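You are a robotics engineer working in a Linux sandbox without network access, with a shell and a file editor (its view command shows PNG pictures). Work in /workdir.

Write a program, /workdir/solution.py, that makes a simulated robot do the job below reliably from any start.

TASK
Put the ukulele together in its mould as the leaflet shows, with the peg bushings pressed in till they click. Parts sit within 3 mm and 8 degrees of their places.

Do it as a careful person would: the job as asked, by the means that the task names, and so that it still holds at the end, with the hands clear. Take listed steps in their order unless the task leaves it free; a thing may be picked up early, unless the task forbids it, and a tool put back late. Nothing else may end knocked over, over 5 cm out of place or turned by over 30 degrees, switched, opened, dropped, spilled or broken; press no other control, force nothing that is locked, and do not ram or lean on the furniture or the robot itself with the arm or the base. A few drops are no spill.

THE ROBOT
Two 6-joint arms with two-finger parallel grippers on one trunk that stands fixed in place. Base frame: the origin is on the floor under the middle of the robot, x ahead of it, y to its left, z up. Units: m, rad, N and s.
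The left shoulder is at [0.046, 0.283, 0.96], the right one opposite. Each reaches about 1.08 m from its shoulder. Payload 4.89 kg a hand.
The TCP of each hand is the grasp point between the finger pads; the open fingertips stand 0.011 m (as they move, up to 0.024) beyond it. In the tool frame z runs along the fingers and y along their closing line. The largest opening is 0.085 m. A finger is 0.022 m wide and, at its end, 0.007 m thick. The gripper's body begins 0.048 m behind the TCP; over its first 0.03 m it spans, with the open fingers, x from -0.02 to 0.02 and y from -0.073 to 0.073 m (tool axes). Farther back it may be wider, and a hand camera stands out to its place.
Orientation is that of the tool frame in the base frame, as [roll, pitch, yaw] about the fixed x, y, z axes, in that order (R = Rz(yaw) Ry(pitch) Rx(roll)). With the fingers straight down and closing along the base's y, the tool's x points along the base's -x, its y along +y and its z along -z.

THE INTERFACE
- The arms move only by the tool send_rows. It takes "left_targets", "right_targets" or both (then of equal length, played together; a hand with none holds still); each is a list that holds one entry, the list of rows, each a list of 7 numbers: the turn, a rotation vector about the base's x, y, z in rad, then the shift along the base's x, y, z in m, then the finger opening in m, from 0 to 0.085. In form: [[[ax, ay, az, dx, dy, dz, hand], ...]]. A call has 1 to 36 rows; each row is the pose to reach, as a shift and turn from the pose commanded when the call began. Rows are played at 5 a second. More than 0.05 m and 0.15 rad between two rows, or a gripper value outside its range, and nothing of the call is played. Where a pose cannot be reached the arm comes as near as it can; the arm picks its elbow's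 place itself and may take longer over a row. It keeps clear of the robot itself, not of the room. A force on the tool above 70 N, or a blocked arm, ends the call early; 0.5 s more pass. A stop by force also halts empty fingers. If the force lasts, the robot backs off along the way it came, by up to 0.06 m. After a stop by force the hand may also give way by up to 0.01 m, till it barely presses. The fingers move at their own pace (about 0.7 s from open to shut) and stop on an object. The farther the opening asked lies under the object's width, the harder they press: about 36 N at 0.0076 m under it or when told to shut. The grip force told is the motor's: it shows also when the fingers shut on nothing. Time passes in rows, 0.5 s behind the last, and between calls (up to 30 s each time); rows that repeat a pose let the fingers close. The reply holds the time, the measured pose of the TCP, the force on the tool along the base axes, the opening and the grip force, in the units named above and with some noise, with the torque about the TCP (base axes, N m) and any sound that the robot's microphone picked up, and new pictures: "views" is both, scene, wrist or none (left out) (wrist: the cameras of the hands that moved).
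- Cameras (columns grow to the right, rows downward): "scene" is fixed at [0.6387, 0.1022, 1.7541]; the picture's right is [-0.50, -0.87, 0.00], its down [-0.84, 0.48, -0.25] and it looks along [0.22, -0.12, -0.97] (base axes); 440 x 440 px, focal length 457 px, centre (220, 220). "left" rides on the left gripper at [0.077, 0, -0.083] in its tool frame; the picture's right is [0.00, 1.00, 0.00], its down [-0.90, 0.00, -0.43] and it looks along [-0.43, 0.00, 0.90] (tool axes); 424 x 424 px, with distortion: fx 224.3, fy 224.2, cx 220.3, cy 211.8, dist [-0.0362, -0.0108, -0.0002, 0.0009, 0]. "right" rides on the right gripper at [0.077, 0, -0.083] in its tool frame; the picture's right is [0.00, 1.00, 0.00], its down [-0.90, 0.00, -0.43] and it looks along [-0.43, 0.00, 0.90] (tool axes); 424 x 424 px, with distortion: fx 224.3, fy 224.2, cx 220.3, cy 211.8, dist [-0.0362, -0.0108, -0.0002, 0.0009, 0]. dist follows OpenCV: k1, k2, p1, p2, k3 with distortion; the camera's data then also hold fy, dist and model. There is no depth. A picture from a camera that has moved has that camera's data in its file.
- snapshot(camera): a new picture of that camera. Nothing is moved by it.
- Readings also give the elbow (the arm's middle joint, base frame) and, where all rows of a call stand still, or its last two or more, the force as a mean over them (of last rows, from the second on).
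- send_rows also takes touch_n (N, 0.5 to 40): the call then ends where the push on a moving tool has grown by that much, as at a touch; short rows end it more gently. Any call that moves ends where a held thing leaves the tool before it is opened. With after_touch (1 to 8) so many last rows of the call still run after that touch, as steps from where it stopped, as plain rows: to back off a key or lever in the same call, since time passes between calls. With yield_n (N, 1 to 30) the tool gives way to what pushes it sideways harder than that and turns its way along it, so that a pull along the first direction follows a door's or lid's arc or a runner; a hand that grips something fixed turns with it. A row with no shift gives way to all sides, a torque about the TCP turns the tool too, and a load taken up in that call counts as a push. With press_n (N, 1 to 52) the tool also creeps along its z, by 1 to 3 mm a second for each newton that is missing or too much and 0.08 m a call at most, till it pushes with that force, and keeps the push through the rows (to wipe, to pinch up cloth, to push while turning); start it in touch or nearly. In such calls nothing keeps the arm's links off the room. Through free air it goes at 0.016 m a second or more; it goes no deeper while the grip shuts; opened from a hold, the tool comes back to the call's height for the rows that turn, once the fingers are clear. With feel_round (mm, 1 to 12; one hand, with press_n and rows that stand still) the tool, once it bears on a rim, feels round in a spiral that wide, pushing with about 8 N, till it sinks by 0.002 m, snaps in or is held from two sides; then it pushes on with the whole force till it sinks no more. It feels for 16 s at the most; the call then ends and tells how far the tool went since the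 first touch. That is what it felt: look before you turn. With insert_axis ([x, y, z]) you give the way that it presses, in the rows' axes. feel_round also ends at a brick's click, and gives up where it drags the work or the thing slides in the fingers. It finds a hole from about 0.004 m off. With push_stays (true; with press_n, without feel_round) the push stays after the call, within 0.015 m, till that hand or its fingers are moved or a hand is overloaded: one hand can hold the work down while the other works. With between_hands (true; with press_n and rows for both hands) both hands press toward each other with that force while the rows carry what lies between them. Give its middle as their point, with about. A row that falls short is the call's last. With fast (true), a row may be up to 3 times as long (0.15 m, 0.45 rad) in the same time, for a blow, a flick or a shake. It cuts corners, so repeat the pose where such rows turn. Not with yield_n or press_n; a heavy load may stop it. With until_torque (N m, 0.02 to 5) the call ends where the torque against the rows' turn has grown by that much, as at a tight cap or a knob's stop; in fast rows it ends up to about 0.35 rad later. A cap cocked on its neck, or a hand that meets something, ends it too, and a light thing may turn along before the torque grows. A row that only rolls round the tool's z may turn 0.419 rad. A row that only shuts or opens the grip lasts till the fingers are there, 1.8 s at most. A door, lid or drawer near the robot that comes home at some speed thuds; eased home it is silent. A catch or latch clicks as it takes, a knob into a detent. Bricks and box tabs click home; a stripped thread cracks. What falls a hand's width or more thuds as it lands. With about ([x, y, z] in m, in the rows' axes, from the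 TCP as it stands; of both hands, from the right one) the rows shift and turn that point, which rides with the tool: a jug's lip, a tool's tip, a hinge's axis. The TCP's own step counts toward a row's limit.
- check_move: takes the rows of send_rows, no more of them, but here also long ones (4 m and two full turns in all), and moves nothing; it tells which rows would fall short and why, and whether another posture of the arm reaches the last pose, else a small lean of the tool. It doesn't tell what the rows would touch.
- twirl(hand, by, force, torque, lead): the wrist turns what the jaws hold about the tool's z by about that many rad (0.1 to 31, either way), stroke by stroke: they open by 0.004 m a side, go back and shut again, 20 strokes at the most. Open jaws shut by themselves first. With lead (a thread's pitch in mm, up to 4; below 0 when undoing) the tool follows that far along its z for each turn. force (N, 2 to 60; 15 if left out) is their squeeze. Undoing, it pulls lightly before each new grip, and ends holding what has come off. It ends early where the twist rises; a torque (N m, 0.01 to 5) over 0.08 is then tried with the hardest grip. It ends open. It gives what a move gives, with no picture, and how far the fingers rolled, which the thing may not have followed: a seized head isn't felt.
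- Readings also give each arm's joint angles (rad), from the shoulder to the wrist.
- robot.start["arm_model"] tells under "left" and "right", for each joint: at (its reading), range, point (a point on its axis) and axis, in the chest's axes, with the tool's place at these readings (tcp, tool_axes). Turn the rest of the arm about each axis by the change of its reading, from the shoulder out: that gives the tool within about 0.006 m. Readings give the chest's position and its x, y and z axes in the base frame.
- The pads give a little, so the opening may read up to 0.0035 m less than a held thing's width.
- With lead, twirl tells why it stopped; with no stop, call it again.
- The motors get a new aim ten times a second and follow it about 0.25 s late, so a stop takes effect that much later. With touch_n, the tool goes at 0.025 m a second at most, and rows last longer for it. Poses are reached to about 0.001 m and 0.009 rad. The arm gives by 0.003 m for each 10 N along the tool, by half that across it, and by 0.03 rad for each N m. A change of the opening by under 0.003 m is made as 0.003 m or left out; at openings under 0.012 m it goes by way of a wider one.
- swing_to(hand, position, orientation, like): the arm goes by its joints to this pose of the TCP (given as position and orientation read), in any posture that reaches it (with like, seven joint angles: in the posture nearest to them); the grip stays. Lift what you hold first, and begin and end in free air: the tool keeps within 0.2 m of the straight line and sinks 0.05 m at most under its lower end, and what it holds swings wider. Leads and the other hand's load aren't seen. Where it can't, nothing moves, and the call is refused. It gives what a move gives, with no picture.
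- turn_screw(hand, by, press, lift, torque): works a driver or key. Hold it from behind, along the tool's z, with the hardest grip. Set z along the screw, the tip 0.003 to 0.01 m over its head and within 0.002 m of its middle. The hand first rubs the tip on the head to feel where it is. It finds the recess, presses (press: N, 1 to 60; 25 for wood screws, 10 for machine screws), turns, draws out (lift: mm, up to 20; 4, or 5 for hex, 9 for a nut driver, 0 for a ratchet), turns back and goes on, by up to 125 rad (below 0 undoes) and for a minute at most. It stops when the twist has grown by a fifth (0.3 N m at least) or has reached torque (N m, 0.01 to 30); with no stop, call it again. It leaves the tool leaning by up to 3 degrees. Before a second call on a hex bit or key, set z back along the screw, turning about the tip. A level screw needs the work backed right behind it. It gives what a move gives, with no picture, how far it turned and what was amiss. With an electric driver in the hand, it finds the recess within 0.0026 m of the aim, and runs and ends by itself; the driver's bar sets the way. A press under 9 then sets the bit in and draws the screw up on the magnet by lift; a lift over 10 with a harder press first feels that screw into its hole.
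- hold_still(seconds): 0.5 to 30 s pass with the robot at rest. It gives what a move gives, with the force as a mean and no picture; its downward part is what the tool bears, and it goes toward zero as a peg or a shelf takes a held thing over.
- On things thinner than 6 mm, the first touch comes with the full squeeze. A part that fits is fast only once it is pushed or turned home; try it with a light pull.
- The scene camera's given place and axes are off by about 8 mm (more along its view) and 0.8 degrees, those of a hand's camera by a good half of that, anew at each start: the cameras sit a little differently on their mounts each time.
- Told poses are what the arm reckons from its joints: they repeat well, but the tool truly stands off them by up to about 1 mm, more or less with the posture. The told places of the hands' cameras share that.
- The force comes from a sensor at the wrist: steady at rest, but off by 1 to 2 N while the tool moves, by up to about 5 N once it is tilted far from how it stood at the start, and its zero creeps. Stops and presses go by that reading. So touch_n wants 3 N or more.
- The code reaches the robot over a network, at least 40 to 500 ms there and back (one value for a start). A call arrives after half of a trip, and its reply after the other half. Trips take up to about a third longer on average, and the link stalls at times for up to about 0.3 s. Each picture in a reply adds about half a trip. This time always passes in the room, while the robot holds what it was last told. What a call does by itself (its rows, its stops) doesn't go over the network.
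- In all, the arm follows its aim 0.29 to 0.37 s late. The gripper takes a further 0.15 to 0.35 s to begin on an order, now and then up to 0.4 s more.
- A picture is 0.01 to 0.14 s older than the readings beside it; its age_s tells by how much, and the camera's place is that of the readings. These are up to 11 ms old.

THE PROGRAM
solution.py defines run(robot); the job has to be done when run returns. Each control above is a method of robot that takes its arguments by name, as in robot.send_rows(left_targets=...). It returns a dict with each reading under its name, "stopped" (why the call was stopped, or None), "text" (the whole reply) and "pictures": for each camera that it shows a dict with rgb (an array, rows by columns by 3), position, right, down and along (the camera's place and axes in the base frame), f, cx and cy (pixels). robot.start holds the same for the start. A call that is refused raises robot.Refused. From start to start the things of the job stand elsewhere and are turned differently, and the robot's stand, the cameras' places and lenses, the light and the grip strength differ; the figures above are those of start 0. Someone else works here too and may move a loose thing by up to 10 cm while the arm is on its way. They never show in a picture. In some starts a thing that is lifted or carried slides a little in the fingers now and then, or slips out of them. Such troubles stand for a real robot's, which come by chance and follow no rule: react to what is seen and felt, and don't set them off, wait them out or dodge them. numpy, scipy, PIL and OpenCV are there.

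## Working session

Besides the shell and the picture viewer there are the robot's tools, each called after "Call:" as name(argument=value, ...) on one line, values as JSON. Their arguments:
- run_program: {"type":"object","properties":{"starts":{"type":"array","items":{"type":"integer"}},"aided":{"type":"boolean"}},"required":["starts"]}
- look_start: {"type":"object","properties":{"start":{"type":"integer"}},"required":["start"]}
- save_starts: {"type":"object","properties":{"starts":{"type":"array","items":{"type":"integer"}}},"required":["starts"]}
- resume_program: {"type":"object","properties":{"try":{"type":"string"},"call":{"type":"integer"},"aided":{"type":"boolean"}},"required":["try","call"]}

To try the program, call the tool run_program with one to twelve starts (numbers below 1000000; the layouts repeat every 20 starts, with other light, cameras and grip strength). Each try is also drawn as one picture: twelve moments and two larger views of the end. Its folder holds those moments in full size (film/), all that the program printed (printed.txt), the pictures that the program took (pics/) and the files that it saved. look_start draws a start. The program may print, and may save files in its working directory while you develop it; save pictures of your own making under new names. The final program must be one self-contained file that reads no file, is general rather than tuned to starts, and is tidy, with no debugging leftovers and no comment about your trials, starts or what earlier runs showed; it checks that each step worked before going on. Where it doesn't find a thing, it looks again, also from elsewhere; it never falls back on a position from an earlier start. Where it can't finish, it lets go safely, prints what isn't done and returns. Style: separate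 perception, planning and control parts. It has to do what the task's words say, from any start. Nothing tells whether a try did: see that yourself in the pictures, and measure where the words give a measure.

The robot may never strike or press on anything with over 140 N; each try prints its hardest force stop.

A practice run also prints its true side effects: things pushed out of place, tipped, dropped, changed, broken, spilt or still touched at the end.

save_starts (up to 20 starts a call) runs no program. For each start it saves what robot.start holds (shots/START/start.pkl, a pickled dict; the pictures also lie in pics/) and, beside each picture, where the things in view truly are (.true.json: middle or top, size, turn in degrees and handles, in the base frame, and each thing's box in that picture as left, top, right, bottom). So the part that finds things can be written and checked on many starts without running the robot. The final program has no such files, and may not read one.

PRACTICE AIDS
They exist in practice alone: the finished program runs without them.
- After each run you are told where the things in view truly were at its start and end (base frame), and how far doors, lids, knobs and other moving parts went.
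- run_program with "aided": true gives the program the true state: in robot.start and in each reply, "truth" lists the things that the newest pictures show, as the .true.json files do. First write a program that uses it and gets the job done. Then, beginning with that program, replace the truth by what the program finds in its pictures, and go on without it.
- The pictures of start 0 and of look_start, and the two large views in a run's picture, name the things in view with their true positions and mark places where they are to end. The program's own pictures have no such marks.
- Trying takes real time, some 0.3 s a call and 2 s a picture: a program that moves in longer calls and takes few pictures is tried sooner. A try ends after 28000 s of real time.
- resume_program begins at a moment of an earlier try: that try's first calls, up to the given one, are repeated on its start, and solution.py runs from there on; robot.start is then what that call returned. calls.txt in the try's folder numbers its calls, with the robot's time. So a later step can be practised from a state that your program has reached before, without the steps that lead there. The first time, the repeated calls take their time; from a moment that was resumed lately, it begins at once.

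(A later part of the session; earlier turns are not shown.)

```bash
cd /workdir/dev/src; cat f_picture.py g_search.py h_bench.py
```

```text
# ======================================================================================
# Perception
# ======================================================================================

EDGE_NOISE = 0.5


def told_pose(data):
    axes = np.transpose([data["right"], data["down"], data["along"]])
    return Pose(data["position"], Rotation.from_matrix(axes).as_matrix())


class Picture:
    """A picture with its lens and the pose of its camera (x right, y down, z ahead)."""

    def __init__(self, data, camera, tool=None, opening=None):
        self.camera, self.tool, self.opening = camera, tool, opening
        self.rgb = np.asarray(data["rgb"], np.float32)
        self.log = np.log(cv2.GaussianBlur(self.rgb, (0, 0), 0.6) + 12)
        self.focal = np.array([data["f"], data.get("fy", data["f"])])
        self.centre = np.array([data["cx"], data["cy"]]) - 0.5
        self.distortion = np.array(data.get("dist", np.zeros(5)), float)
        self.clear = np.ones(self.rgb.shape[:2], np.uint8)

    def pixels(self, points):
        """Where points, given in the camera's frame, show in the picture."""
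        depth = np.maximum(points[..., 2], 5 * MM)
        x, y = points[..., 0] / depth, points[..., 1] / depth
        k1, k2, p1, p2, k3 = self.distortion
        r = np.minimum(x * x + y * y, 3.0)
        gain = 1 + r * (k1 + r * (k2 + r * k3))
        bent = np.stack([x * gain + 2 * p1 * x * y + p2 * (r + 2 * x * x),
                         y * gain + p1 * (r + 2 * y * y) + 2 * p2 * x * y], -1)
        return bent * self.focal + self.centre

    def aim(self, mount):
        """Places the camera of a hand's picture on its mount, and hides the hand."""
        self.camera = self.tool @ mount
        self.clear[:] = 1
        self.hide(self.tool, hand_pieces(self.opening))

    def uncovered(self):
        """A copy in which nothing is hidden."""
        other = copy(self)
        other.clear = np.ones_like(self.clear)
        return other

    def project(self, points):
        return self.pixels(self.camera.inv(points))

    def hide(self, pose, pieces, margin=2):
        """Notes that these pieces cover what lies behind them."""
        placed = self.camera.inv @ pose
        for piece in pieces:
            points = placed(piece)
            points = points[points[:, 2] > 0.01]
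            if len(points) > 2:
                outline = cv2.convexHull(np.int32(np.rint(self.pixels(points))))
                cv2.fillConvexPoly(self.clear, outline, 0)
                cv2.polylines(self.clear, [outline], True, 0, 2 * margin + 1)

    def sample(self, image, pixels, how=cv2.INTER_LINEAR):
        grid = np.asarray(pixels, np.float32).reshape(len(pixels), -1, 2)
        values = cv2.remap(image, grid, None, how)
        return values.reshape(pixels.shape[:-1] + image.shape[2:])

    def shows(self, pixels):
        size = np.array(self.clear.shape[::-1])
        inside = np.all((pixels > 4) & (pixels < size - 5), -1)
        return inside & (self.sample(self.clear, pixels, cv2.INTER_NEAREST) > 0)

    def view_of(self, point):
        """How well a point shows: 0 if not at all, more from near and from above."""
        sight = self.camera.p - point
        return float(self.shows(self.project(point[None]))[0] * unit(sight)[2] ** 2 / np.linalg.norm(sight))

    def normals(self, edges, placed):
        """The pixels of the edges of a part (placed in the camera's frame) and their normals."""
        at = self.pixels(placed(edges.point))
        along = self.pixels(placed(edges.point + edges.tangent * 0.2 * MM)) - at
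        out = self.pixels(placed(edges.point + edges.outward * 0.2 * MM)) - at
        normal = unit(along[:, ::-1] * (1, -1))
        return at, normal * np.where(np.sum(normal * out, 1) < 0, -1, 1)[:, None]

    def find_edges(self, at, normal, tint, span):
        """Looks along each normal for a step of the right tint.

        Returns how far out each step lies, in pixels, and a weight that is 0 where none is.
        """
        offsets = np.arange(-span - 1.5, span + 1.6, 0.5)
        line = at[:, None] + offsets[None, :, None] * normal[:, None]
        side = normal[:, None, ::-1] * (0.7, -0.7)
        colour = sum(self.sample(self.rgb, line + k * side, cv2.INTER_CUBIC) for k in (-1, 0, 1)) / 3
        log = np.log(np.maximum(colour, 0) + 12)
        change = log[:, :-4] - log[:, 4:]
        right_way = np.einsum("nkc,nc->nk", change, tint)
        right_way += ~tint.any(1)[:, None] * np.abs(change).mean(2)
        slope = np.linalg.norm(colour[:, :-4] + colour[:, 1:-3] - colour[:, 3:-1] - colour[:, 4:], axis=2)
        offsets = offsets[2:-2]
        peak = (slope[:, 1:-1] >= slope[:, :-2]) & (slope[:, 1:-1] > slope[:, 2:])
        merit = np.sqrt(np.maximum(right_way[:, 1:-1], 0)) * peak
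        merit *= np.exp(-0.5 * (offsets[1:-1] / (0.8 * span)) ** 2)
        best = np.argmax(merit, 1) + 1
        rows = np.arange(len(at))
        low, mid, high = (slope[rows, best + k] for k in (-1, 0, 1))
        between = 0.25 * (low - high) / np.minimum(low - 2 * mid + high, -1e-6)
        weight = np.clip((right_way[rows, best] - 0.04) / 0.12, 0, 1) * peak[rows, best - 1]
        return offsets[best] + np.clip(between, -0.25, 0.25), weight


@dataclass
class Fit:
    """What a fit found: its values, the share of edges matched and how sure the values are."""
    values: np.ndarray
    match: float
    seen: int
    spread: np.ndarray


def fit_edges(views, prior, spans=(5, 3, 2, 1.5, 1.5), start=None):
    """Finds the values that lay model edges on the edges in pictures.

    Each view is (picture, shape, place), where place(values) is the pose of the shape in
    that camera's frame. The values are expected near 0, give or take 'prior'.
    """
    prior = np.asarray(prior, float)
    values = np.zeros(len(prior)) if start is None else np.array(start, float)
    free = np.flatnonzero(prior > 0)
    spread = prior.copy()
    for span in spans:
        slopes, offsets, weights = [np.zeros((0, len(free)))], [np.zeros(0)], [np.zeros(0)]
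        for picture, shape, place in views:
            placed = place(values)
            edges = shape(placed.inv.p)
            edges = edges.only(picture.shows(picture.pixels(placed(edges.point))))
            if not len(edges.point):
                continue
            at, normal = picture.normals(edges, placed)
            offset, weight = picture.find_edges(at, normal, edges.tint, span)
            steps = np.eye(len(prior))[free] * 1e-5
            moved = [picture.pixels(place(values + step)(edges.point)) - at for step in steps]
            slopes.append(np.einsum("pnk,nk->np", np.reshape(moved, (-1, len(at), 2)), normal) / 1e-5)
            offsets.append(offset)
            weights.append(weight)
        slope, offset, weight = map(np.concatenate, (slopes, offsets, weights))
        step = np.zeros(len(free))
        for softness in (1.0, 0.5, 0.3, 0.25, 0.25):
            miss = offset - slope @ step
            trust = weight / (1 + (miss / (softness * span)) ** 2) ** 2 / EDGE_NOISE ** 2
            normal_matrix = slope.T @ (slope * trust[:, None]) + np.diag(prior[free] ** -2)
            step = np.linalg.solve(normal_matrix,
                                   slope.T @ (trust * offset) - values[free] / prior[free] ** 2)
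        values[free] += step
        spread[free] = np.sqrt(np.diag(np.linalg.inv(normal_matrix)))
    matched = (np.abs(offset - slope @ step) < 0.8) & (weight > 0.2)
    return Fit(values, float(matched.sum() / max(len(matched), 1)), len(matched), spread)


def refit(shape, pose, pivot, pictures, prior, spans=(4, 2.5, 1.5, 1.5), start=None):
    """Moves the pose about the pivot's axes till the shape lies on its edges in the pictures."""
    local = pivot.inv @ pose
    views = [(picture, shape, lambda twist, eye=picture.camera.inv: eye @ pivot.nudged(twist) @ local)
             for picture in pictures]
    fit = fit_edges(views, prior, spans, start)
    return pivot.nudged(fit.values) @ local, fit


def sureness(across, up, tilt, yaw):
    """A prior for refit, from millimetres and degrees."""
    return np.array([across * MM, across * MM, up * MM, tilt * DEG, tilt * DEG, yaw * DEG])


class Chart:
    """The edges of some pictures, laid onto level planes over a rectangle of the bench."""

    def __init__(self, pictures, low, high, grain):
        self.pictures, self.low, self.grain = pictures, np.array(low[:2]), grain
        xs, ys = (np.arange(a, b, grain) for a, b in zip(low[:2], high[:2]))
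        self.cells = np.stack(np.meshgrid(xs, ys), -1)
        self.planes, self.slopes = {}, {}

    def plane(self, level):
        """Each picture's log colours on this plane, with how well it sees each cell."""
        if level not in self.planes:
            coarse = np.dstack([self.cells[::4, ::4], np.full(self.cells[::4, ::4].shape[:2], level)])
            self.planes[level] = []
            for picture in self.pictures:
                sight = picture.camera.p - coarse
                maps = np.dstack([picture.project(coarse), unit(sight)[..., 2] ** 4]).astype(np.float32)
                maps = cv2.warpAffine(maps, np.array([[4.0, 0, 0], [0, 4, 0]]), self.cells.shape[1::-1],
                                      borderMode=cv2.BORDER_REPLICATE)
                weight = picture.shows(maps[..., :2]) * maps[..., 2]
                if weight.any():
                    blur = 0.4 * self.grain * picture.focal[0] / abs(sight[0, 0, 2])
                    colours = picture.sample(cv2.GaussianBlur(picture.log, (0, 0), blur), maps[..., :2])
                    self.planes[level].append((colours, weight))
        return self.planes[level]

    def slope(self, level, tint):
        """The direction in which the tint falls off on this plane, of length near 1 at an edge."""
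        if (level, tint) not in self.slopes:
            total, weights = np.zeros((2, *self.cells.shape[:2]), np.float32), 0.02
            for colours, weight in self.plane(level):
                grey = colours @ np.float32(tint)
                fall = np.array([cv2.Sobel(grey, cv2.CV_32F, *way, scale=-1 / 8) for way in ((1, 0), (0, 1))])
                total += fall * (weight / (np.hypot(*fall) + 0.025))
                weights = weights + weight
            self.slopes[level, tint] = total / weights
        return self.slopes[level, tint]


def balanced(edges):
    """A choice of the edges, with shares such that a part's ends count as much as its sides."""
    main = np.linalg.eigh(edges.outward.T @ edges.outward)[1][:, 2]
    is_side = np.abs(edges.outward @ main) > 0.7
    groups = [np.flatnonzero(member) for member in (is_side, ~is_side)]
    groups = [group[::len(group) // 40 + 1] for group in groups]
    return edges.only(np.concatenate(groups)), np.concatenate([np.full(len(group), 0.5 / max(len(group), 1)) for group in groups])


def search(pictures, kind, stances, low, high, count=1, yaws=None):
    """The likeliest poses of a part whose middle lies between two corners, with their scores.

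    A stance is a pose of the part with its middle over the origin; it is tried at the given
    yaws, else at all.
    """
    grain = kind.grain * MM
    pad = int(kind.radius / grain) + 2
    chart = Chart(pictures, np.subtract(low, pad * grain), np.add(high, pad * grain), grain)
    rows, columns = np.array(chart.cells.shape[:2]) - 2 * pad
    best, choice, tried = np.full((rows, columns), -1, np.float32), np.zeros((rows, columns), int), []
    for stance in stances:
        edges = kind.shape(stance.inv(stance.p * Z + Z))
        edges, shares = balanced(edges.only(edges.tint.any(1)))
        points, normals = stance(edges.point), unit(edges.outward @ stance.R.T * (1, 1, 0)) * shares[:, None]
        slopes = [chart.slope(round(z / 0.003) * 0.003, tuple(tint)) for z, tint in zip(points[:, 2], edges.tint)]
        arm = np.hypot(*points[:, :2].T).max()
        span = 2 * np.pi / (kind.turns or 1) if stance.tilt < 0.1 else 2 * np.pi
        every = np.arange(0, span, 1.4 * grain / arm) if arm > 0.008 else [0.0]
        for yaw in every if yaws is None else yaws:
            spin = Pose.level((0, 0, 0), yaw)
            score = np.zeros((rows, columns), np.float32)
            for (i, j, _), normal, slope in zip(np.rint(spin(points) / grain).astype(int) + pad, spin(normals), slopes):
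                for axis in (0, 1):
                    cv2.scaleAdd(slope[axis, j:j + rows, i:i + columns], normal[axis], score, score)
            choice[score > best] = len(tried)
            np.maximum(best, score, out=best)
            tried.append(spin @ stance)
    found = []
    for _ in range(count):
        row, column = np.unravel_index(best.argmax(), best.shape)
        place = chart.cells[row + pad, column + pad]
        found.append((float(best[row, column]), tried[choice[row, column]].shifted(np.r_[place, 0])))
        cv2.circle(best, (int(column), int(row)), int(min(kind.radius, 0.009) / grain) + 1, -1, -1)
    return found


def standing(kind, height, R=np.eye(3)):
    """The stance of a part that is turned by R and rests at this height."""
    return Pose(np.r_[-(R @ kind.middle)[:2], height - (kind.corners @ R[2]).min()], R)


def pivot_of(kind, pose):
    """Level axes at the part's middle."""
    return Pose.level(pose(kind.middle), bearing(pose.R[:, 1]) - np.pi / 2)


def find_mould(scene):
    """The pose of the mould, roughly, from the scene camera's picture."""
    eye, along = scene.camera.p, scene.camera.R[:, 2]
    found = []
    for height in np.arange(0.55, 0.96, 0.05):
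        middle = eye + along * (height - eye[2]) / along[2]
        found += search([scene], HOLLOW, [standing(HOLLOW, height)], middle - 0.4, middle + 0.4)
    pose = max(found, key=lambda entry: entry[0])[1]
    ray = unit(pose(HOLLOW.middle) - eye)
    tries = [pose.shifted(ray * step) for step in np.arange(-0.06, 0.061, 0.02)]
    fits = [refit(MOULD.shape, start, pivot_of(HOLLOW, start), [scene], sureness(15, 20, 0, 3), (3, 2, 1.5, 1))
            for start in tries]
    return max(fits, key=lambda entry: entry[1].match)


MOUNT_PRIOR = np.array([4, 4, 8, 7, 7, 7]) * MM


def fit_fingers(picture):
    """How a hand's camera sits, from the look of its fingers alone, as a twist of the mount."""
    views = [(picture, finger_edges(picture.opening), lambda twist: CAMERA_MOUNT.nudged(twist).inv)]
    sideways = (-7, -3.5, 0, 3.5, 7)
    starts = [np.r_[x, y, z, 0, 0, 0] * MM for x in sideways for y in sideways for z in (-14, -7, 0, 7, 14)]
    fits = [fit_edges(views, MOUNT_PRIOR * (1, 1, 1, 0, 0, 0), (4, 2), start) for start in starts]
    fits = [fit_edges(views, MOUNT_PRIOR, (3, 2, 1.5), fit.values) for fit in sorted(fits, key=lambda f: -f.match)[:8]]
    return max(fits, key=lambda fit: fit.match).values


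def calibrate(pictures, mould):
    """Finds how a hand's camera sits, and where the mould stands, from several views of it."""
    fingers = [picture.uncovered() for picture in pictures[:3]]
    twist = fit_fingers(fingers[0])
    for picture in pictures:
        picture.aim(CAMERA_MOUNT.nudged(twist))
    middle = mould(MOULD.middle)
    stances = [standing(MOULD, mould.p[2] + step) for step in np.arange(-30, 31, 7.5) * MM]
    mould = search(pictures, MOULD, stances, middle - 0.045, middle + 0.045, yaws=mould.yaw + np.arange(-4, 4.1, 0.5) * DEG)[0][1]
    views = [(picture, finger_edges(picture.opening), lambda v: CAMERA_MOUNT.nudged(v[:6]).inv) for picture in fingers]
    views += [(picture, MOULD.shape,
               lambda v, tool=picture.tool: (tool @ CAMERA_MOUNT.nudged(v[:6])).inv @ mould.nudged(v[6:]))
              for picture in pictures]
    fit = fit_edges(views, np.r_[MOUNT_PRIOR, sureness(5, 5, 0.03, 1)], (6, 4, 3, 2, 1.5, 1.5), np.r_[twist, np.zeros(6)])
    found = mould.nudged(fit.values[6:])
    return CAMERA_MOUNT.nudged(fit.values[:6]), Pose.level(found.p, found.yaw), fit


@dataclass(eq=False)
class Thing:
    kind: Kind
    pose: Pose
    seated: bool = False

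    @property
    def middle(self):
        return self.pose(self.kind.middle)

    @property
    def pieces(self):
        return [self.pose(piece) for piece in self.kind.pieces]


class Relief:
    """How high things stand on the bench, as a map."""
    CORNER, SIZE = np.array([0.2, -0.8]), (1600, 1200)

    def __init__(self, floor, pieces):
        self.heights = np.full(self.SIZE, floor, np.float32)
        for piece in sorted(pieces, key=lambda piece: piece[:, 2].max()):
            outline = cv2.convexHull(np.int32((piece[:, :2] - self.CORNER) / MM * 16))
            cv2.fillConvexPoly(self.heights, outline, float(max(piece[:, 2].max(), floor)), shift=4)
        self.widened = {0: self.heights}

    def height(self, points, margin_mm=0):
        """The height of the highest thing within the margin of each point."""
        if margin_mm not in self.widened:
            disc = cv2.getStructuringElement(cv2.MORPH_ELLIPSE, (2 * margin_mm + 1,) * 2)
            self.widened[margin_mm] = cv2.dilate(self.heights, disc)
        cells = np.clip(np.rint((points[..., :2] - self.CORNER) / MM).astype(int), 0, np.array(self.SIZE[::-1]) - 1)
        return self.widened[margin_mm][cells[..., 1], cells[..., 0]]

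    def clearance(self, points, margin_mm=0):
        return float(np.min(points[..., 2] - self.height(points, margin_mm)))


def cover(picture, things, level):
    """Hides what the things cover of all that lies under this level."""
    picture.hide(Pose(), [np.maximum(piece, (-9, -9, level)) for thing in things for piece in thing.pieces
                          if piece[:, 2].max() > level + 1.5 * MM], margin=1)


def best_views(pictures, point, count=3):
    return sorted(pictures, key=lambda picture: -picture.view_of(point))[:count]


def lying_frame(kind, pose):
    """Axes at a brace's middle, with y along it toward the robot's left and z up, and its half sizes."""
    along = pose.R[:, 1] * np.sign(pose.R[:, 1] @ (-0.4, 1, 0))
    up = max(pose.R.T[::2], key=lambda axis: abs(axis[2]))
    up = up * np.sign(up[2])
    frame = Pose(pose(kind.middle), np.c_[np.cross(along, up), along, up])
    return frame, frame.inv(pose(kind.corners)).max(0)


def rested(kind, pose, ground):
    """The pose in which a brace at this place comes to rest on the ground."""
    frame, half = lying_frame(kind, pose)
    marks = np.linspace(-half[1], half[1], 81)
    heights = ground.height(frame(np.outer(marks, Y)), 1)
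    slopes = np.tan(np.arange(-20, 20.1, 0.1) * DEG)
    levels = (heights - np.outer(slopes, marks)).max(1)
    best = np.argmin(levels + 1e-3 * np.abs(slopes))
    R = turn(Z * (bearing(frame.R[:, 1]) - np.pi / 2)) @ turn(X * np.arctan(slopes[best]))
    return Pose(np.r_[frame.p[:2], levels[best] + half[2]], R) @ frame.inv @ pose


def evenness(picture, kind, pose):
    """Near 1 if a brace's top has one colour from end to end, and that colour ends with it."""
    frame, half = lying_frame(kind, pose)
    marks = np.r_[np.linspace(-1, 1, 30) * (half[1] - 2.5 * MM), np.array([-1, 1]) * (half[1] + 4 * MM)]
    pixels = picture.project(frame(np.outer(marks, Y) + half * Z))
    colours, shown = picture.sample(picture.log, pixels), picture.shows(pixels)
    if shown[:30].sum() < 10:
        return 0.3
    change = colours - np.median(colours[:30][shown[:30]], axis=0)
    alike = (np.ptp(change, axis=1) < 0.12) & (np.abs(change.mean(1)) < 0.25)
    return alike[:30][shown[:30]].mean() ** 3 * 0.6 ** np.sum(alike[30:] | ~shown[30:])


def spot(pictures, kind, stances, low, high, count, ground):
    """The poses of up to count parts of a kind between two corners, best first."""
    prior = sureness(3, 0.3, kind.slant, 5)
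    starts = search(pictures, kind, stances, low, high, count + 4)
    if kind in BRACES:
        starts += [search(pictures, kind, [stance], starts[0][1](kind.middle) - 0.015, starts[0][1](kind.middle) + 0.015)[0]
                   for stance in stances]
    found = []
    for score, pose in starts:
        if score > 0.35:
            views = best_views(pictures, pose(kind.middle))
            for spans in [(5, 3), (3, 2, 1.5)][kind not in BRACES:]:
                pose = rested(kind, pose, ground) if kind in BRACES else pose
                pose, fit = refit(kind.shape.above(kind.pocket), pose, pivot_of(kind, pose), views, prior, spans)
            if fit.match > kind.likeness and fit.seen > 15:
                even = max(evenness(view, kind, pose) for view in views) if kind in BRACES else 1
                found.append((score * fit.match * even, pose))
    chosen = []
    for _, pose in sorted(found, key=lambda entry: -entry[0]):
        if all(np.linalg.norm(pose(kind.middle) - other(kind.middle)) > 0.007 for other in chosen):
            chosen.append(pose)
    return chosen[:count]


class Bench:
    """What is known to stand on the bench."""
    SEARCH_ORDER = [SOUNDBOARD, NECK, TRAY, FRETBOARD, RACK, LONG_BRACE, SHORT_BRACE, BRIDGE, SADDLE, NUT,
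                    BUSHING, PEG, PIN]
    AREA = np.array([(-400, -320, 0), (300, 160, 0)]) * MM

    def __init__(self, mould):
        self.mould, self.floor = mould, mould.p[2]
        self.things = [Thing(MOULD, mould, seated=True)]

    def of_kind(self, kind, seated):
        return [thing for thing in self.things if thing.kind is kind and thing.seated == seated]

    def missing(self, kind):
        return (4 if kind in (PEG, BUSHING, PIN) else 1) - sum(thing.kind is kind for thing in self.things)

    def pieces(self, without=None):
        return [piece for thing in self.things if thing is not without for piece in thing.pieces]

    def stances(self, kind):
        found = [standing(kind, self.floor + rest * MM) for rest in kind.rests]
        if kind in BRACES:
            found += [standing(kind, self.floor + rest * MM, turn(Y * np.pi / 2)) for rest in (0, 8)]
        return found

    def take_stock(self, pictures, kinds=SEARCH_ORDER, around=None):
        """Looks in the pictures for all that is missing, on the whole bench or around a point."""
        corners = self.mould(self.AREA)
        low, high = (corners.min(0), corners.max(0)) if around is None else (around - 0.13, around + 0.13)
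        masked = []
        for kind in filter(self.missing, kinds):
            for thing in self.things:
                if thing not in masked and thing.kind not in (TRAY, RACK):
                    masked.append(thing)
                    for picture in pictures:
                        picture.hide(thing.pose, thing.kind.pieces, margin=0)
            ground = Relief(self.floor, self.pieces())
            for pose in spot(pictures, kind, self.stances(kind), low, high, self.missing(kind), ground):
                self.things.append(Thing(kind, self.squared(kind, pose)))

    def squared(self, kind, pose):
        """A peg in the tray hides its button, but the pocket holds that along the tray."""
        for tray in self.of_kind(TRAY, False):
            if kind is PEG and pose.p[2] > self.floor + 2 * MM:
                return Pose.level(pose.p, tray.pose.yaw)
        return pose


def relocate(thing, pictures, bench):
    """The pose of a loose thing that should still lie where it was; None if it doesn't."""
    kind = thing.kind
    for picture in pictures:
        cover(picture, [other for other in bench.things if other is not thing], thing.pose(kind.corners)[:, 2].max())
    yaw = 0 if kind.pinches[0].closing is None else 2
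    pose, fit = refit(kind.shape.above(kind.pocket), thing.pose, pivot_of(kind, thing.pose), pictures,
                      sureness(2, 0.45, kind.slant, yaw), (6, 4, 2.5, 1.5, 1.5))
    return pose if fit.match > 0.5 and fit.seen > 10 else None


def agreement(picture, shape, pose, span=1.0):
    """The share of a part's edges that show within a span (pixels); its ends count as much as its sides."""
    placed = picture.camera.inv @ pose
    edges = shape(placed.inv.p)
    edges = edges.only(picture.shows(picture.pixels(placed(edges.point))))
    if len(edges.point) < 3:
        return 0.0
    edges, shares = balanced(edges)
    offset, weight = picture.find_edges(*picture.normals(edges, placed), edges.tint, max(span, 1.5))
    return float(shares @ ((np.abs(offset) < span) & (weight > 0.2)) / shares.sum())


def measure_held(picture, kind, expected, point):
    """The pose of a part that should be in the fingers, though it may have slid; None if it doesn't show."""
    across, up = picture.tool.R[:, 1], way_out(picture.tool)
    pivot = Pose(expected(point), np.c_[np.cross(across, up), across, up])
    shape, local = kind.in_hand or kind.shape.on_any_ground, pivot.inv @ expected
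    sway = 2 * DEG if kind is PIN else 0.5 * DEG
    prior = np.array([1.5 * MM, 0.5 * MM, 0.4 * MM, sway, max(sway, 0.8 * DEG), 0.5 * DEG])
    pose = refit(shape, expected, pivot, [picture], prior, (4, 3, 2, 1.5, 1.5))[0]
    best = agreement(picture, shape, pose)
    if best < 0.8:
        slides = [np.array([x * MM, 0, z * MM, 0, pitch * DEG, 0])
                  for x, z, pitch in product(range(-10, 11, 2), (0, -3, -6), range(-30, 31, 3))]
        slides.sort(key=lambda slide: np.linalg.norm(slide * (10, 0, 10, 0, 0.3, 0))
                    - agreement(picture, shape, pivot.nudged(slide) @ local, 2.5))
        for slide in slides[:6]:
            moved = pivot.nudged(slide)
            other = refit(shape, moved @ local, moved, [picture], prior * (1, 1, 3, 1, 2, 1), (3, 2, 1.5, 1.5))[0]
            if (score := agreement(picture, shape, other) - 0.1) > best:
                pose, best = other, score
    return pose if best > 0.45 else None


def measure_host(pictures, shape, pose, point):
    """Where a seated part is, as these pictures have it, most surely near the point."""
    prior = sureness(1.2, 0.6, 0.15, 0.3)
    found, fit = refit(shape, pose, Pose(point, pose.R), pictures, prior, (4, 3, 2, 1.5, 1.5))
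    return found if fit.match > 0.4 and fit.seen > 10 else pose


def measure_seated(picture, step, seat):
    """The pose of a part that should be in its seat; None if it doesn't show there."""
    kind = step.kind
    yaw = 2 if kind.pinches[0].closing is not None else 0
    shape = kind.shape.above(step.sunk).on_any_ground
    pose = refit(shape, seat, pivot_of(kind, seat), [picture], sureness(1.5, 0.5, 0.3, yaw), (4, 3, 2, 1.5, 1.5))[0]
    return pose if agreement(picture, shape, pose) > (0.7 if kind in BRACES else 0.45) else None
```

```bash
cd /workdir/dev/src; cat m_kinematics.py n_relief.py o_grips.py p_braces.py
```

```text
# ======================================================================================
# Planning
# ======================================================================================

def leaning(azimuth, lean, camera_ahead=True):
    """A tool that points down and by 'lean' toward 'azimuth', and closes across that way.

    With the camera ahead, a lean of 25 degrees makes it look straight down.
    """
    down = np.diag([1.0, -1, -1] if camera_ahead else [-1.0, 1, -1])
    return turn(Z * azimuth) @ turn(-Y * lean) @ down


def looking(target, distance, R):
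    """The tool pose with orientation R whose camera sees the target clear above the fingers."""
    camera = Pose(R=R) @ CAMERA_MOUNT
    return Pose(target - camera(unit([0, -0.27, 1]) * distance), R)


class Kinematics:
    """One arm in closed form.

    A posture is the azimuth of the arm's plane, the place of the first wrist joint in that
    plane, and the three wrist angles. Between two postures in reach, all lie in reach.
    """
    SPIN_MARGIN = 0.02
    STRETCH_MARGIN = 0.005
    WRIST_ROOM = 0.122

    def __init__(self, start, side):
        model = start["arm_model"][side]
        chest = Pose(start["chest position"], np.transpose(start["chest axes"]))
        base, shoulder, _, elbow, wrist, bend, _ = chest(np.array(model["point"]))
        across = chest.R @ model["axis"][1]
        across *= np.sign(across[1])
        tcp, along = chest(model["tcp"]), chest.R @ model["tool_axes"][2]
        self.base, self.floor = base, 0.0
        self.offset = (bend - base) @ across
        self.hand = (tcp - bend) @ along
        self.link = np.linalg.norm(tcp - self.hand * along - bend)
        self.span = sum(np.linalg.norm(np.cross(a - b, across)) for a, b in ((elbow, shoulder), (wrist, elbow)))
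        self.spin = model["range"][6][1]

    def posture(self, pose):
        along = pose.R[:, 2]
        centre = pose.p - self.hand * along - self.base
        azimuth = bearing(centre) - np.arcsin(self.offset / max(np.hypot(*centre[:2]), 0.2))
        ahead, across = heading(azimuth), heading(azimuth + np.pi / 2)
        link = unit(np.cross(along, across))
        wrist = centre - self.link * link
        return np.array([azimuth, wrist @ ahead, wrist[2], np.arctan2(link[2], link @ ahead),
                         np.arcsin(along @ across), np.arctan2(link @ pose.R[:, 1], -link @ pose.R[:, 0])])

    def pose(self, posture):
        azimuth, out, up, pitch, bend, spin = posture
        ahead, across = heading(azimuth), heading(azimuth + np.pi / 2)
        link = np.cos(pitch) * ahead + np.sin(pitch) * Z
        along = np.cos(bend) * np.cross(across, link) + np.sin(bend) * across
        R = np.c_[-link, np.cross(link, along), along] @ turn(Z * spin)
        centre = out * ahead + up * Z + self.offset * across + self.link * link
        return Pose(self.base + centre + self.hand * along, R)

    def reaches(self, *poses, reserve=1.0):
        """Whether all poses are in reach, with this share of the usual margins to spare."""
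        for pose in poses:
            _, out, up, pitch, bend, spin = self.posture(pose)
            if (not 0.25 < np.hypot(out, up) < self.span - reserve * self.STRETCH_MARGIN or abs(bend) > 1.2
                    or abs(spin) > self.spin - reserve * self.SPIN_MARGIN or not -1.0 < pitch < 1.7
                    or self.base[2] + up < self.floor + self.WRIST_ROOM):
                return False
        return True

    def in_reach(self, pose):
        """The pose, drawn toward the shoulder if it is too far, and turned back if the wrist ends before it."""
        posture = self.posture(pose)
        posture[5] = np.clip(posture[5], self.SPIN_MARGIN - self.spin, self.spin - self.SPIN_MARGIN)
        posture[1:3] *= min(1.0, (self.span - self.STRETCH_MARGIN) / np.hypot(*posture[1:3]))
        return self.pose(posture)

    def route(self, start, end):
        """Poses from start to end, a row apart, that begin and end gently."""
        a, b = self.posture(start), self.posture(end)
        probe = [self.pose(a + (b - a) * k / 8) for k in range(9)]
        steps = [p.inv @ q for p, q in zip(probe, probe[1:])]
        rows = 8 * max(max(np.linalg.norm(s.p) / 0.046, np.linalg.norm(turn_vector(s.R)) / 0.14) for s in steps)
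        pace = np.ones(int(rows) + 2)
        pace[[0, -1]] = 0.5
        return [self.pose(a + (b - a) * part) for part in np.cumsum(pace) / pace.sum()]


def vantage(model, target, distance, swing=-22 * DEG):
    """A tool pose in reach that looks at the target as steeply as may be, or None.

    The tool is swung out of the arm's plane, since the wrist's spin ends in that plane.
    """
    for lean in np.arange(10, 62, 3) * DEG:
        pose = looking(target, distance, leaning(bearing(target - model.base) + swing, lean))
        if model.reaches(pose):
            return pose
    return None


def cloud(pieces, pitch):
    """Points all over convex pieces, about a pitch apart."""
    found = []
    for piece in pieces:
        faces = piece[ConvexHull(piece, qhull_options="QJ").simplices]
        count = int(np.ptp(piece, axis=0).max() / pitch) + 2
        shares = np.array([(i, j, count - i - j) for i in range(count + 1) for j in range(count + 1 - i)]) / count
        points = np.r_[piece, (shares @ faces).reshape(-1, 3)]
        found.append(points[np.unique(np.floor(points / pitch), axis=0, return_index=True)[1]])
        found.append(piece)
    return np.concatenate(found)


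@lru_cache(maxsize=None)
def hand_cloud(opening_mm):
    """Points on the two fingers, and on the rest of the hand."""
    pieces = hand_pieces(opening_mm * MM)
    return cloud(pieces[:4], 2 * MM), cloud(pieces[4:] + [CAMERA_HOUSING], 8 * MM)


@lru_cache(maxsize=None)
def part_cloud(kind):
    return cloud(kind.pieces, max(kind.radius / 15, 2 * MM))


def straight(start, end, pace):
    """Poses along a straight line, at most a pace apart."""
    distance, angle = start.apart(end)
    count = int(max(distance / pace, angle / 0.12)) + 1
    return [start.toward(end, k / count) for k in range(1, count + 1)]


def safe_route(model, relief, start, end, points):
    """A route that rises just enough for the points, given in the tool frame, to clear everything."""
    def raised(pose, level):
        return model.in_reach(pose.shifted(Z * max(0.0, level - pose(points)[:, 2].min())))

    for level in relief.heights.min() + np.arange(0.0, 0.26, 0.025):
        first, last = raised(start, level), raised(end, level)
        across = model.route(first, last)
        checked = [first] + across
        checked += [a.toward(b, 0.5) for a, b in zip(checked, across)]
        if all(relief.clearance(pose(points), 10) > 0.018 for pose in checked):
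            break
    rise = model.route(start, first) if np.linalg.norm(first.p - start.p) > MM else []
    sink = model.route(last, end) if np.linalg.norm(last.p - end.p) > MM else []
    return rise + rise[-1:] + across + across[-1:] * bool(sink) + sink


def clear_of(relief, pose, points, margin):
    """The pose, raised if need be so that the points are the margin above everything."""
    return pose.shifted(Z * max(0.0, margin - relief.clearance(pose(points), 4)))


RELEASE_GAP = 6 * MM
STEP_BACK = 0.022


@dataclass
class Grip:
    """A way to hold a part: the pinch and the tool's pose in the part's frame."""
    pinch: Pinch
    tool: Pose

    def __post_init__(self):
        self.point, self.width = np.array(self.pinch.point) * MM, self.pinch.width * MM
        self.opening = min(self.width + self.pinch.gap * MM, WIDEST)

    @property
    def awkwardness(self):
        """Low if, with the part upright, the tool stands steeply and the camera looks straight down."""
        sight = unit(self.tool(CAMERA_MOUNT.p) - self.point)
        return ((np.arccos(sight[2]) / (20 * DEG)) ** 2 + (np.arccos(-self.tool.R[2, 2]) / (30 * DEG)) ** 2
                + self.pinch.cost)


@dataclass
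class Plan:
    """Which hand seats a part and how; if the other hand fetches it, with what grip and where they meet."""
    side: str
    grip: Grip
    seat: Pose
    fetch: Grip | None = None
    meeting: Pose | None = None


def other_side(side):
    return "left" if side == "right" else "right"


def closing_lines(pinch):
    if pinch.closing is None:
        return [heading(angle) for angle in np.arange(0, 360, 15) * DEG]
    return [pinch.closing, -pinch.closing]


def pinching(point, R, width, depth):
    """The tool pose that has the point well inside the pads, whose lowest corner is depth under it."""
    inset = min(depth / (abs(R[2, 0]) + abs(R[2, 2])), FINGER_WIDTH / 2)
    return Pose(point - R @ [-np.sign(R[2, 0]) * (FINGER_WIDTH / 2 - inset), 0, fingertip(width) - inset], R)


def grips_from_above(kind, pose, shallow=1.0):
    """All grips by which the part may be taken as it lies."""
    for pinch in kind.pinches:
        point = pose(np.array(pinch.point) * MM)
        for closing in closing_lines(pinch):
            across = pose.R @ closing
            if abs(across[2]) < 0.2:
                down = unit(across * across[2] - Z)
                for lean in np.arange(-46, 47, 4) * DEG:
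                    along = turn(across * lean) @ down
                    R = np.c_[np.cross(across, along), across, along]
                    tool = pinching(point, R, pinch.width * MM, pinch.depth * shallow * MM)
                    yield Grip(pinch, pose.inv @ tool)


def pinched(grip, tool):
    """The tool's pose in the part's frame once the closing pads have centred and squared the part."""
    R = tool.R
    if grip.pinch.closing is not None:
        R = turn_between(R[:, 1], grip.tool.R[:, 1]) @ R
    lever = tool.inv(grip.point) * (1, 0, 1)
    return Pose(grip.point - R @ lever, R)


def stepped_back(tool, rise, back=STEP_BACK):
    """The pose from which the camera sees what was between the fingers."""
    return tool.shifted(way_out(tool) * rise - back * ahead(tool))


def backed(tool, distance):
    return tool.shifted(-tool.R[:, 2] * distance)


def fits(tool, openings, relief, own, early=0.0, room=4):
    """Whether the fingers clear the relief, and the rest of the hand the part's own relief too."""
    for opening in openings:
        fingers, rest = map(tool, hand_cloud(round(opening / MM)))
        if (relief.clearance(fingers, 1) < 0.4 * MM - early
                or min(relief.clearance(rest, room), own.clearance(rest, room)) < room * MM):
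            return False
    return True


def strain(model, tool, rise):
    """How far the wrist is from its usual spin; infinite if this pose or the view of it is out of reach."""
    if not model.reaches(tool, tool.shifted(way_out(tool) * rise), stepped_back(tool, rise + 0.01)):
        return np.inf
    return 0.4 * abs(model.posture(tool)[5] + 2.6)


def seats_of(step, host):
    """The poses that the part may take in its host."""
    turns = step.kind.turns or 24
    return [host @ step.seat @ Pose(R=turn(Z * 2 * np.pi * k / turns)) for k in range(turns)]


class Planner:
    """Chooses how a part is held, so that the hand fits both where it lies and where it goes."""

    def __init__(self, bench, models, thing, step, host):
        self.bench, self.models, self.thing, self.step = bench, models, thing, step
        self.seats = seats_of(step, host)
        self.relief = Relief(bench.floor, bench.pieces(without=thing))
        self.own = Relief(bench.floor, thing.pieces)
        self.own_seated = Relief(bench.floor, Thing(thing.kind, self.seats[0]).pieces)

    def plan(self):
        """The best plan, or None."""
        kind, pose = self.thing.kind, self.thing.pose
        for shallow in (1.0, 0.7):
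            if plan := self.one_handed(list(grips_from_above(kind, pose, shallow))):
                return plan
        if kind in BRACES:
            return self.two_handed(list(grips_from_above(kind, pose)))
        return None

    def taking(self, side, grip):
        tool = self.thing.pose @ grip.tool
        cost = strain(self.models[side], tool, 0.045)
        return cost if cost < np.inf and fits(tool, (grip.width, grip.opening), self.relief, self.own) else np.inf

    def seating(self, side, grip):
        """The cost and the seat for the easiest way to put the part in with this grip."""
        if grip.tool.R[2, 2] > -0.5 or not grip.pinch.steady:
            return np.inf, None
        costs = [strain(self.models[side], seat @ grip.tool, self.step.entry * MM + 0.02) for seat in self.seats]
        for k in np.argsort(costs):
            if costs[k] < np.inf and fits(self.seats[k] @ grip.tool, (grip.width, grip.width + RELEASE_GAP),
                                          self.relief, self.own_seated, self.step.early * MM):
                return costs[k] + grip.awkwardness, self.seats[k]
        return np.inf, None

    def one_handed(self, grips):
        best, lowest = None, np.inf
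        for grip in sorted(grips, key=lambda grip: grip.awkwardness):
            for side in self.models:
                if grip.awkwardness < lowest and (cost := self.taking(side, grip)) < lowest:
                    effort, seat = self.seating(side, grip)
                    if cost + effort < lowest:
                        best, lowest = Plan(side, grip, seat), cost + effort
        return best

    def two_handed(self, grips):
        """A plan in which one hand fetches the part and hands it to the other."""
        for side in ("right", "left"):
            firsts = [(cost, grip) for grip in grips if (cost := self.taking(other_side(side), grip)) < np.inf]
            seconds = [(*self.seating(side, grip), grip) for grip in grips_from_above(self.thing.kind, Pose()) if firsts]
            pairs = [(a + b, fetch, grip, seat) for a, fetch in firsts for b, seat, grip in seconds
                     if b < np.inf and abs(fetch.point[1] - grip.point[1]) > 0.035]
            for _, fetch, grip, seat in sorted(pairs, key=lambda pair: pair[0]):
                if hands_apart(fetch, grip) and (meeting := self.meeting(side, fetch, grip)):
                    return Plan(side, grip, seat, fetch, meeting)
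        return None

    def meeting(self, side, fetch, grip):
        """A pose for the part over the bench's front at which both hands reach it from above."""
        left, right = (grip, fetch) if side == "left" else (fetch, grip)
        across = Y * np.sign(left.point[1] - right.point[1])
        up = -unit((fetch.tool.R[:, 2] + grip.tool.R[:, 2]) * (1, 0, 1))
        for yaw in np.array([0, 15, -15, 30, -30]) * DEG:
            pose = Pose(self.bench.mould(np.array([0, -0.245, 0.13])),
                        turn(Z * yaw) @ np.array([np.cross(across, up), across, up]))
            if max(strain(self.models[side], pose @ grip.tool, 0.06),
                   strain(self.models[other_side(side)], pose @ fetch.tool, 0.06)) < np.inf:
                return pose
        return None


def hands_apart(fetch, grip):
    """Whether two hands that hold one part stay clear of each other as they come and go."""
    giver, taker = (np.concatenate(hand_cloud(round(way.opening / MM) + 6)) for way in (fetch, grip))
    tree, taker = cKDTree(fetch.tool(giver[::7])), grip.tool(taker)
    if tree.query(taker[::7], distance_upper_bound=0.02)[0].min() < 0.016:
        return False
    return cKDTree(fetch.tool(giver)).query(taker, distance_upper_bound=0.02)[0].min() > 0.016


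# The braces lie too far off for a square grip, so they are first brought to the free bench beyond
# the mould's head. This is the place there for a brace's near end, in the mould's frame.
LANDING = Pose.level(np.array([-388, 5, 0]) * MM, np.pi / 2 + 24 * DEG)
SHOVE_GOAL = -330 * MM


@dataclass
class Ferry:
    """A slanted grip on a brace: where the tool takes it and where it sets it down."""
    tool: Pose
    opening: float
    landing: Pose


def plan_ferry(bench, model, brace):
    """The least slanted grip that has a good bite on the brace, or None."""
    relief = Relief(bench.floor, bench.pieces(without=brace))
    frame, half = lying_frame(brace.kind, brace.pose)
    landed = bench.mould @ LANDING @ Pose(half * (0, -1, 1))
    best, lowest = None, np.inf
    for along, lean in product(np.arange(half[1] - 0.009, 0, -0.008), np.arange(0, 41, 8) * DEG):
        for roll in np.arange(0, 36) * DEG:
            local, opening, bite = slanted(half, along, lean, roll, -3 * MM)
            if model.reaches(tool := frame @ local, tool.shifted(way_out(tool) * 0.02)):
                break
        else:
            continue
        rise = max(0.0, 1.0 * MM - relief.clearance(tool(hand_cloud(round(opening / MM))[0]), 1))
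        local, opening, bite = slanted(half, along, lean, roll, rise - 3 * MM)
        spare = bite / MM - 2 - roll / (8 * DEG)
        cost = roll / (10 * DEG) - min(spare, 3)
        tool, landing = frame @ local, landed @ Pose(R=turn(Y * roll)) @ local
        landing = clear_of(relief, landing, hand_cloud(round(opening / MM))[0], 0.5 * MM)
        if (spare > 0 and cost < lowest and model.reaches(tool, landing.shifted(Z * 0.02))
                and all(fits(pose, (opening,), relief, relief) for pose in (tool, landing))):
            best, lowest = Ferry(tool, opening, landing), cost
    return best


def slanted(half, along, lean, roll, rise):
    """A rolled tool in a brace's lying frame, its opening, and how far the upper pad overlaps the brace.

    The lower pad's tip stands by 'rise' above the brace's underside.
    """
    gap, rolled = 1.8 * MM, turn(-Y * roll)
    R = rolled @ leaning(-np.pi / 2, lean)
    corner = np.array([-half[0] - gap - min(rise, 0) * np.tan(roll), along, rise - half[2]])
    across, _, bite = (half - corner) @ rolled
    opening = max(across + gap, 0.0125)
    return Pose(corner - R @ [-FINGER_WIDTH / 2, -np.sign(R[0, 1]) * opening / 2, fingertip(opening)], R), opening, bite


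def strokes(bench, brace):
    """Ways to move a brace with a fingertip, best first, as (starts, way, length, depths).

    A brace beyond the rack's middle is pulled round by its end. Any other is pushed lengthwise from
    behind or, where there is no room for that, dragged by its top.
    """
    frame, half = lying_frame(brace.kind, brace.pose)
    across, along = unit(frame.R.T[:2] * (1, 1, 0))
    tail = frame(half * (0, -1, 1))
    length = np.clip(bench.mould.inv(tail)[0] - 2 * half[1] - SHOVE_GOAL, 0.03, 0.12)
    tops = tail + np.outer(np.arange(0.008, 2 * half[1], 0.012), frame.R[:, 1])
    pull = ([frame(half - Y * 0.008)], -across, 0.032, (4 * MM, 2.5 * MM))
    push = ([tail], along, length, (6.5 * MM, 4 * MM, 2.5 * MM))
    return [pull if bench.mould.inv(frame.p)[1] > 0.09 else push, (tops, along, length, (1.5 * MM,))]


def plan_shove(bench, model, brace):
    """The poses of the longest stroke by which the shut fingers move a brace nearer, or None."""
    relief, own = Relief(bench.floor, bench.pieces(without=brace)), Relief(bench.floor, brace.pieces)
    for starts, way, length, depths in strokes(bench, brace):
        best = []
        for start, depth, spin, azimuth in product(starts, depths, (0, -20, -40), (8, 0, -15, -30, -45)):
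            points = start + np.outer(np.arange(0, length, 0.004), way)
            poses = list(takewhile(lambda pose: fits(pose, (0,), relief, relief, room=2),
                                   shoving(model, points, azimuth * DEG, spin * DEG, depth)))
            if len(poses) > len(best) + 2:
                backs = [poses[0].shifted(-way * back) for back in np.arange(0, 12, 0.5) * MM]
                behind = [pose for pose in backs if len(starts) > 1 or own.clearance(pose(hand_cloud(0)[0]), 2) > 0]
                if behind and fits(behind[0], (0,), relief, relief, room=2):
                    best = behind[:1] + poses[1:]
        if len(best) > 5:
            return best
    return None


def shoving(model, points, azimuth, spin, depth):
    """Tool poses, as steep as the reach allows, whose foremost corner hangs a depth under each point."""
    corners = np.array([(-FINGER_WIDTH / 2, y, fingertip(0)) for y in (-0.007, 0.007)])
    leans = np.arange(10, 50) * DEG
    for point in points:
        for lean in leans:
            R = leaning(azimuth, lean) @ turn(Z * spin)
            pose = Pose(point - R @ corners[np.argmax(corners @ R[1])] - R[:, 2] * depth / R[2, 2], R)
            if model.reaches(pose, pose.shifted(X * 5 * MM)):
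                break
        else:
            return
        leans = lean + np.arange(-2, 3) * DEG
        yield pose


def rocking(kind, far, side, roll=20 * DEG):
    """The way of a brace into its notches, which leave it almost no play, in the frame of its seat.

    It enters rolled and with the far end lower, so that one corner finds its notch with room to spare.
    That corner goes to the notch's back, the other end comes down, and the brace is laid against
    one cheek and set upright. 'far' and 'side' are the signs of that corner's y and x.
    """
    half = kind.corners.max(0) * (side, far, 0)

    def stance(roll, lift, inset, short, depth):
        R = turn(-X * far * lift * MM / abs(2 * half[1])) @ turn(Y * side * roll)
        return Pose(half + np.array([-side * inset, -far * short, BRACE_SECTION[1] - depth]) * MM - R @ half, R)

    entry = [stance(roll, 4.5, 1.6, 1.1, depth) for depth in (-3, 0, 2.1)]
    way = [entry[-1], stance(roll, 4.5, 1.6, -0.8, 2.1), stance(roll, 0, 1.6, -0.8, 2.1)]
    way += [stance(angle, 0, 2.1 * np.tan(angle) - 0.8, -0.8, 2.1) for angle in np.linspace(roll, 0, 8)]
    way += [stance(0, 0, -0.2, -0.2, 2.6)]
    return entry, [pose for a, b in zip(way, way[1:]) for pose in straight(a, b, MM)]
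```

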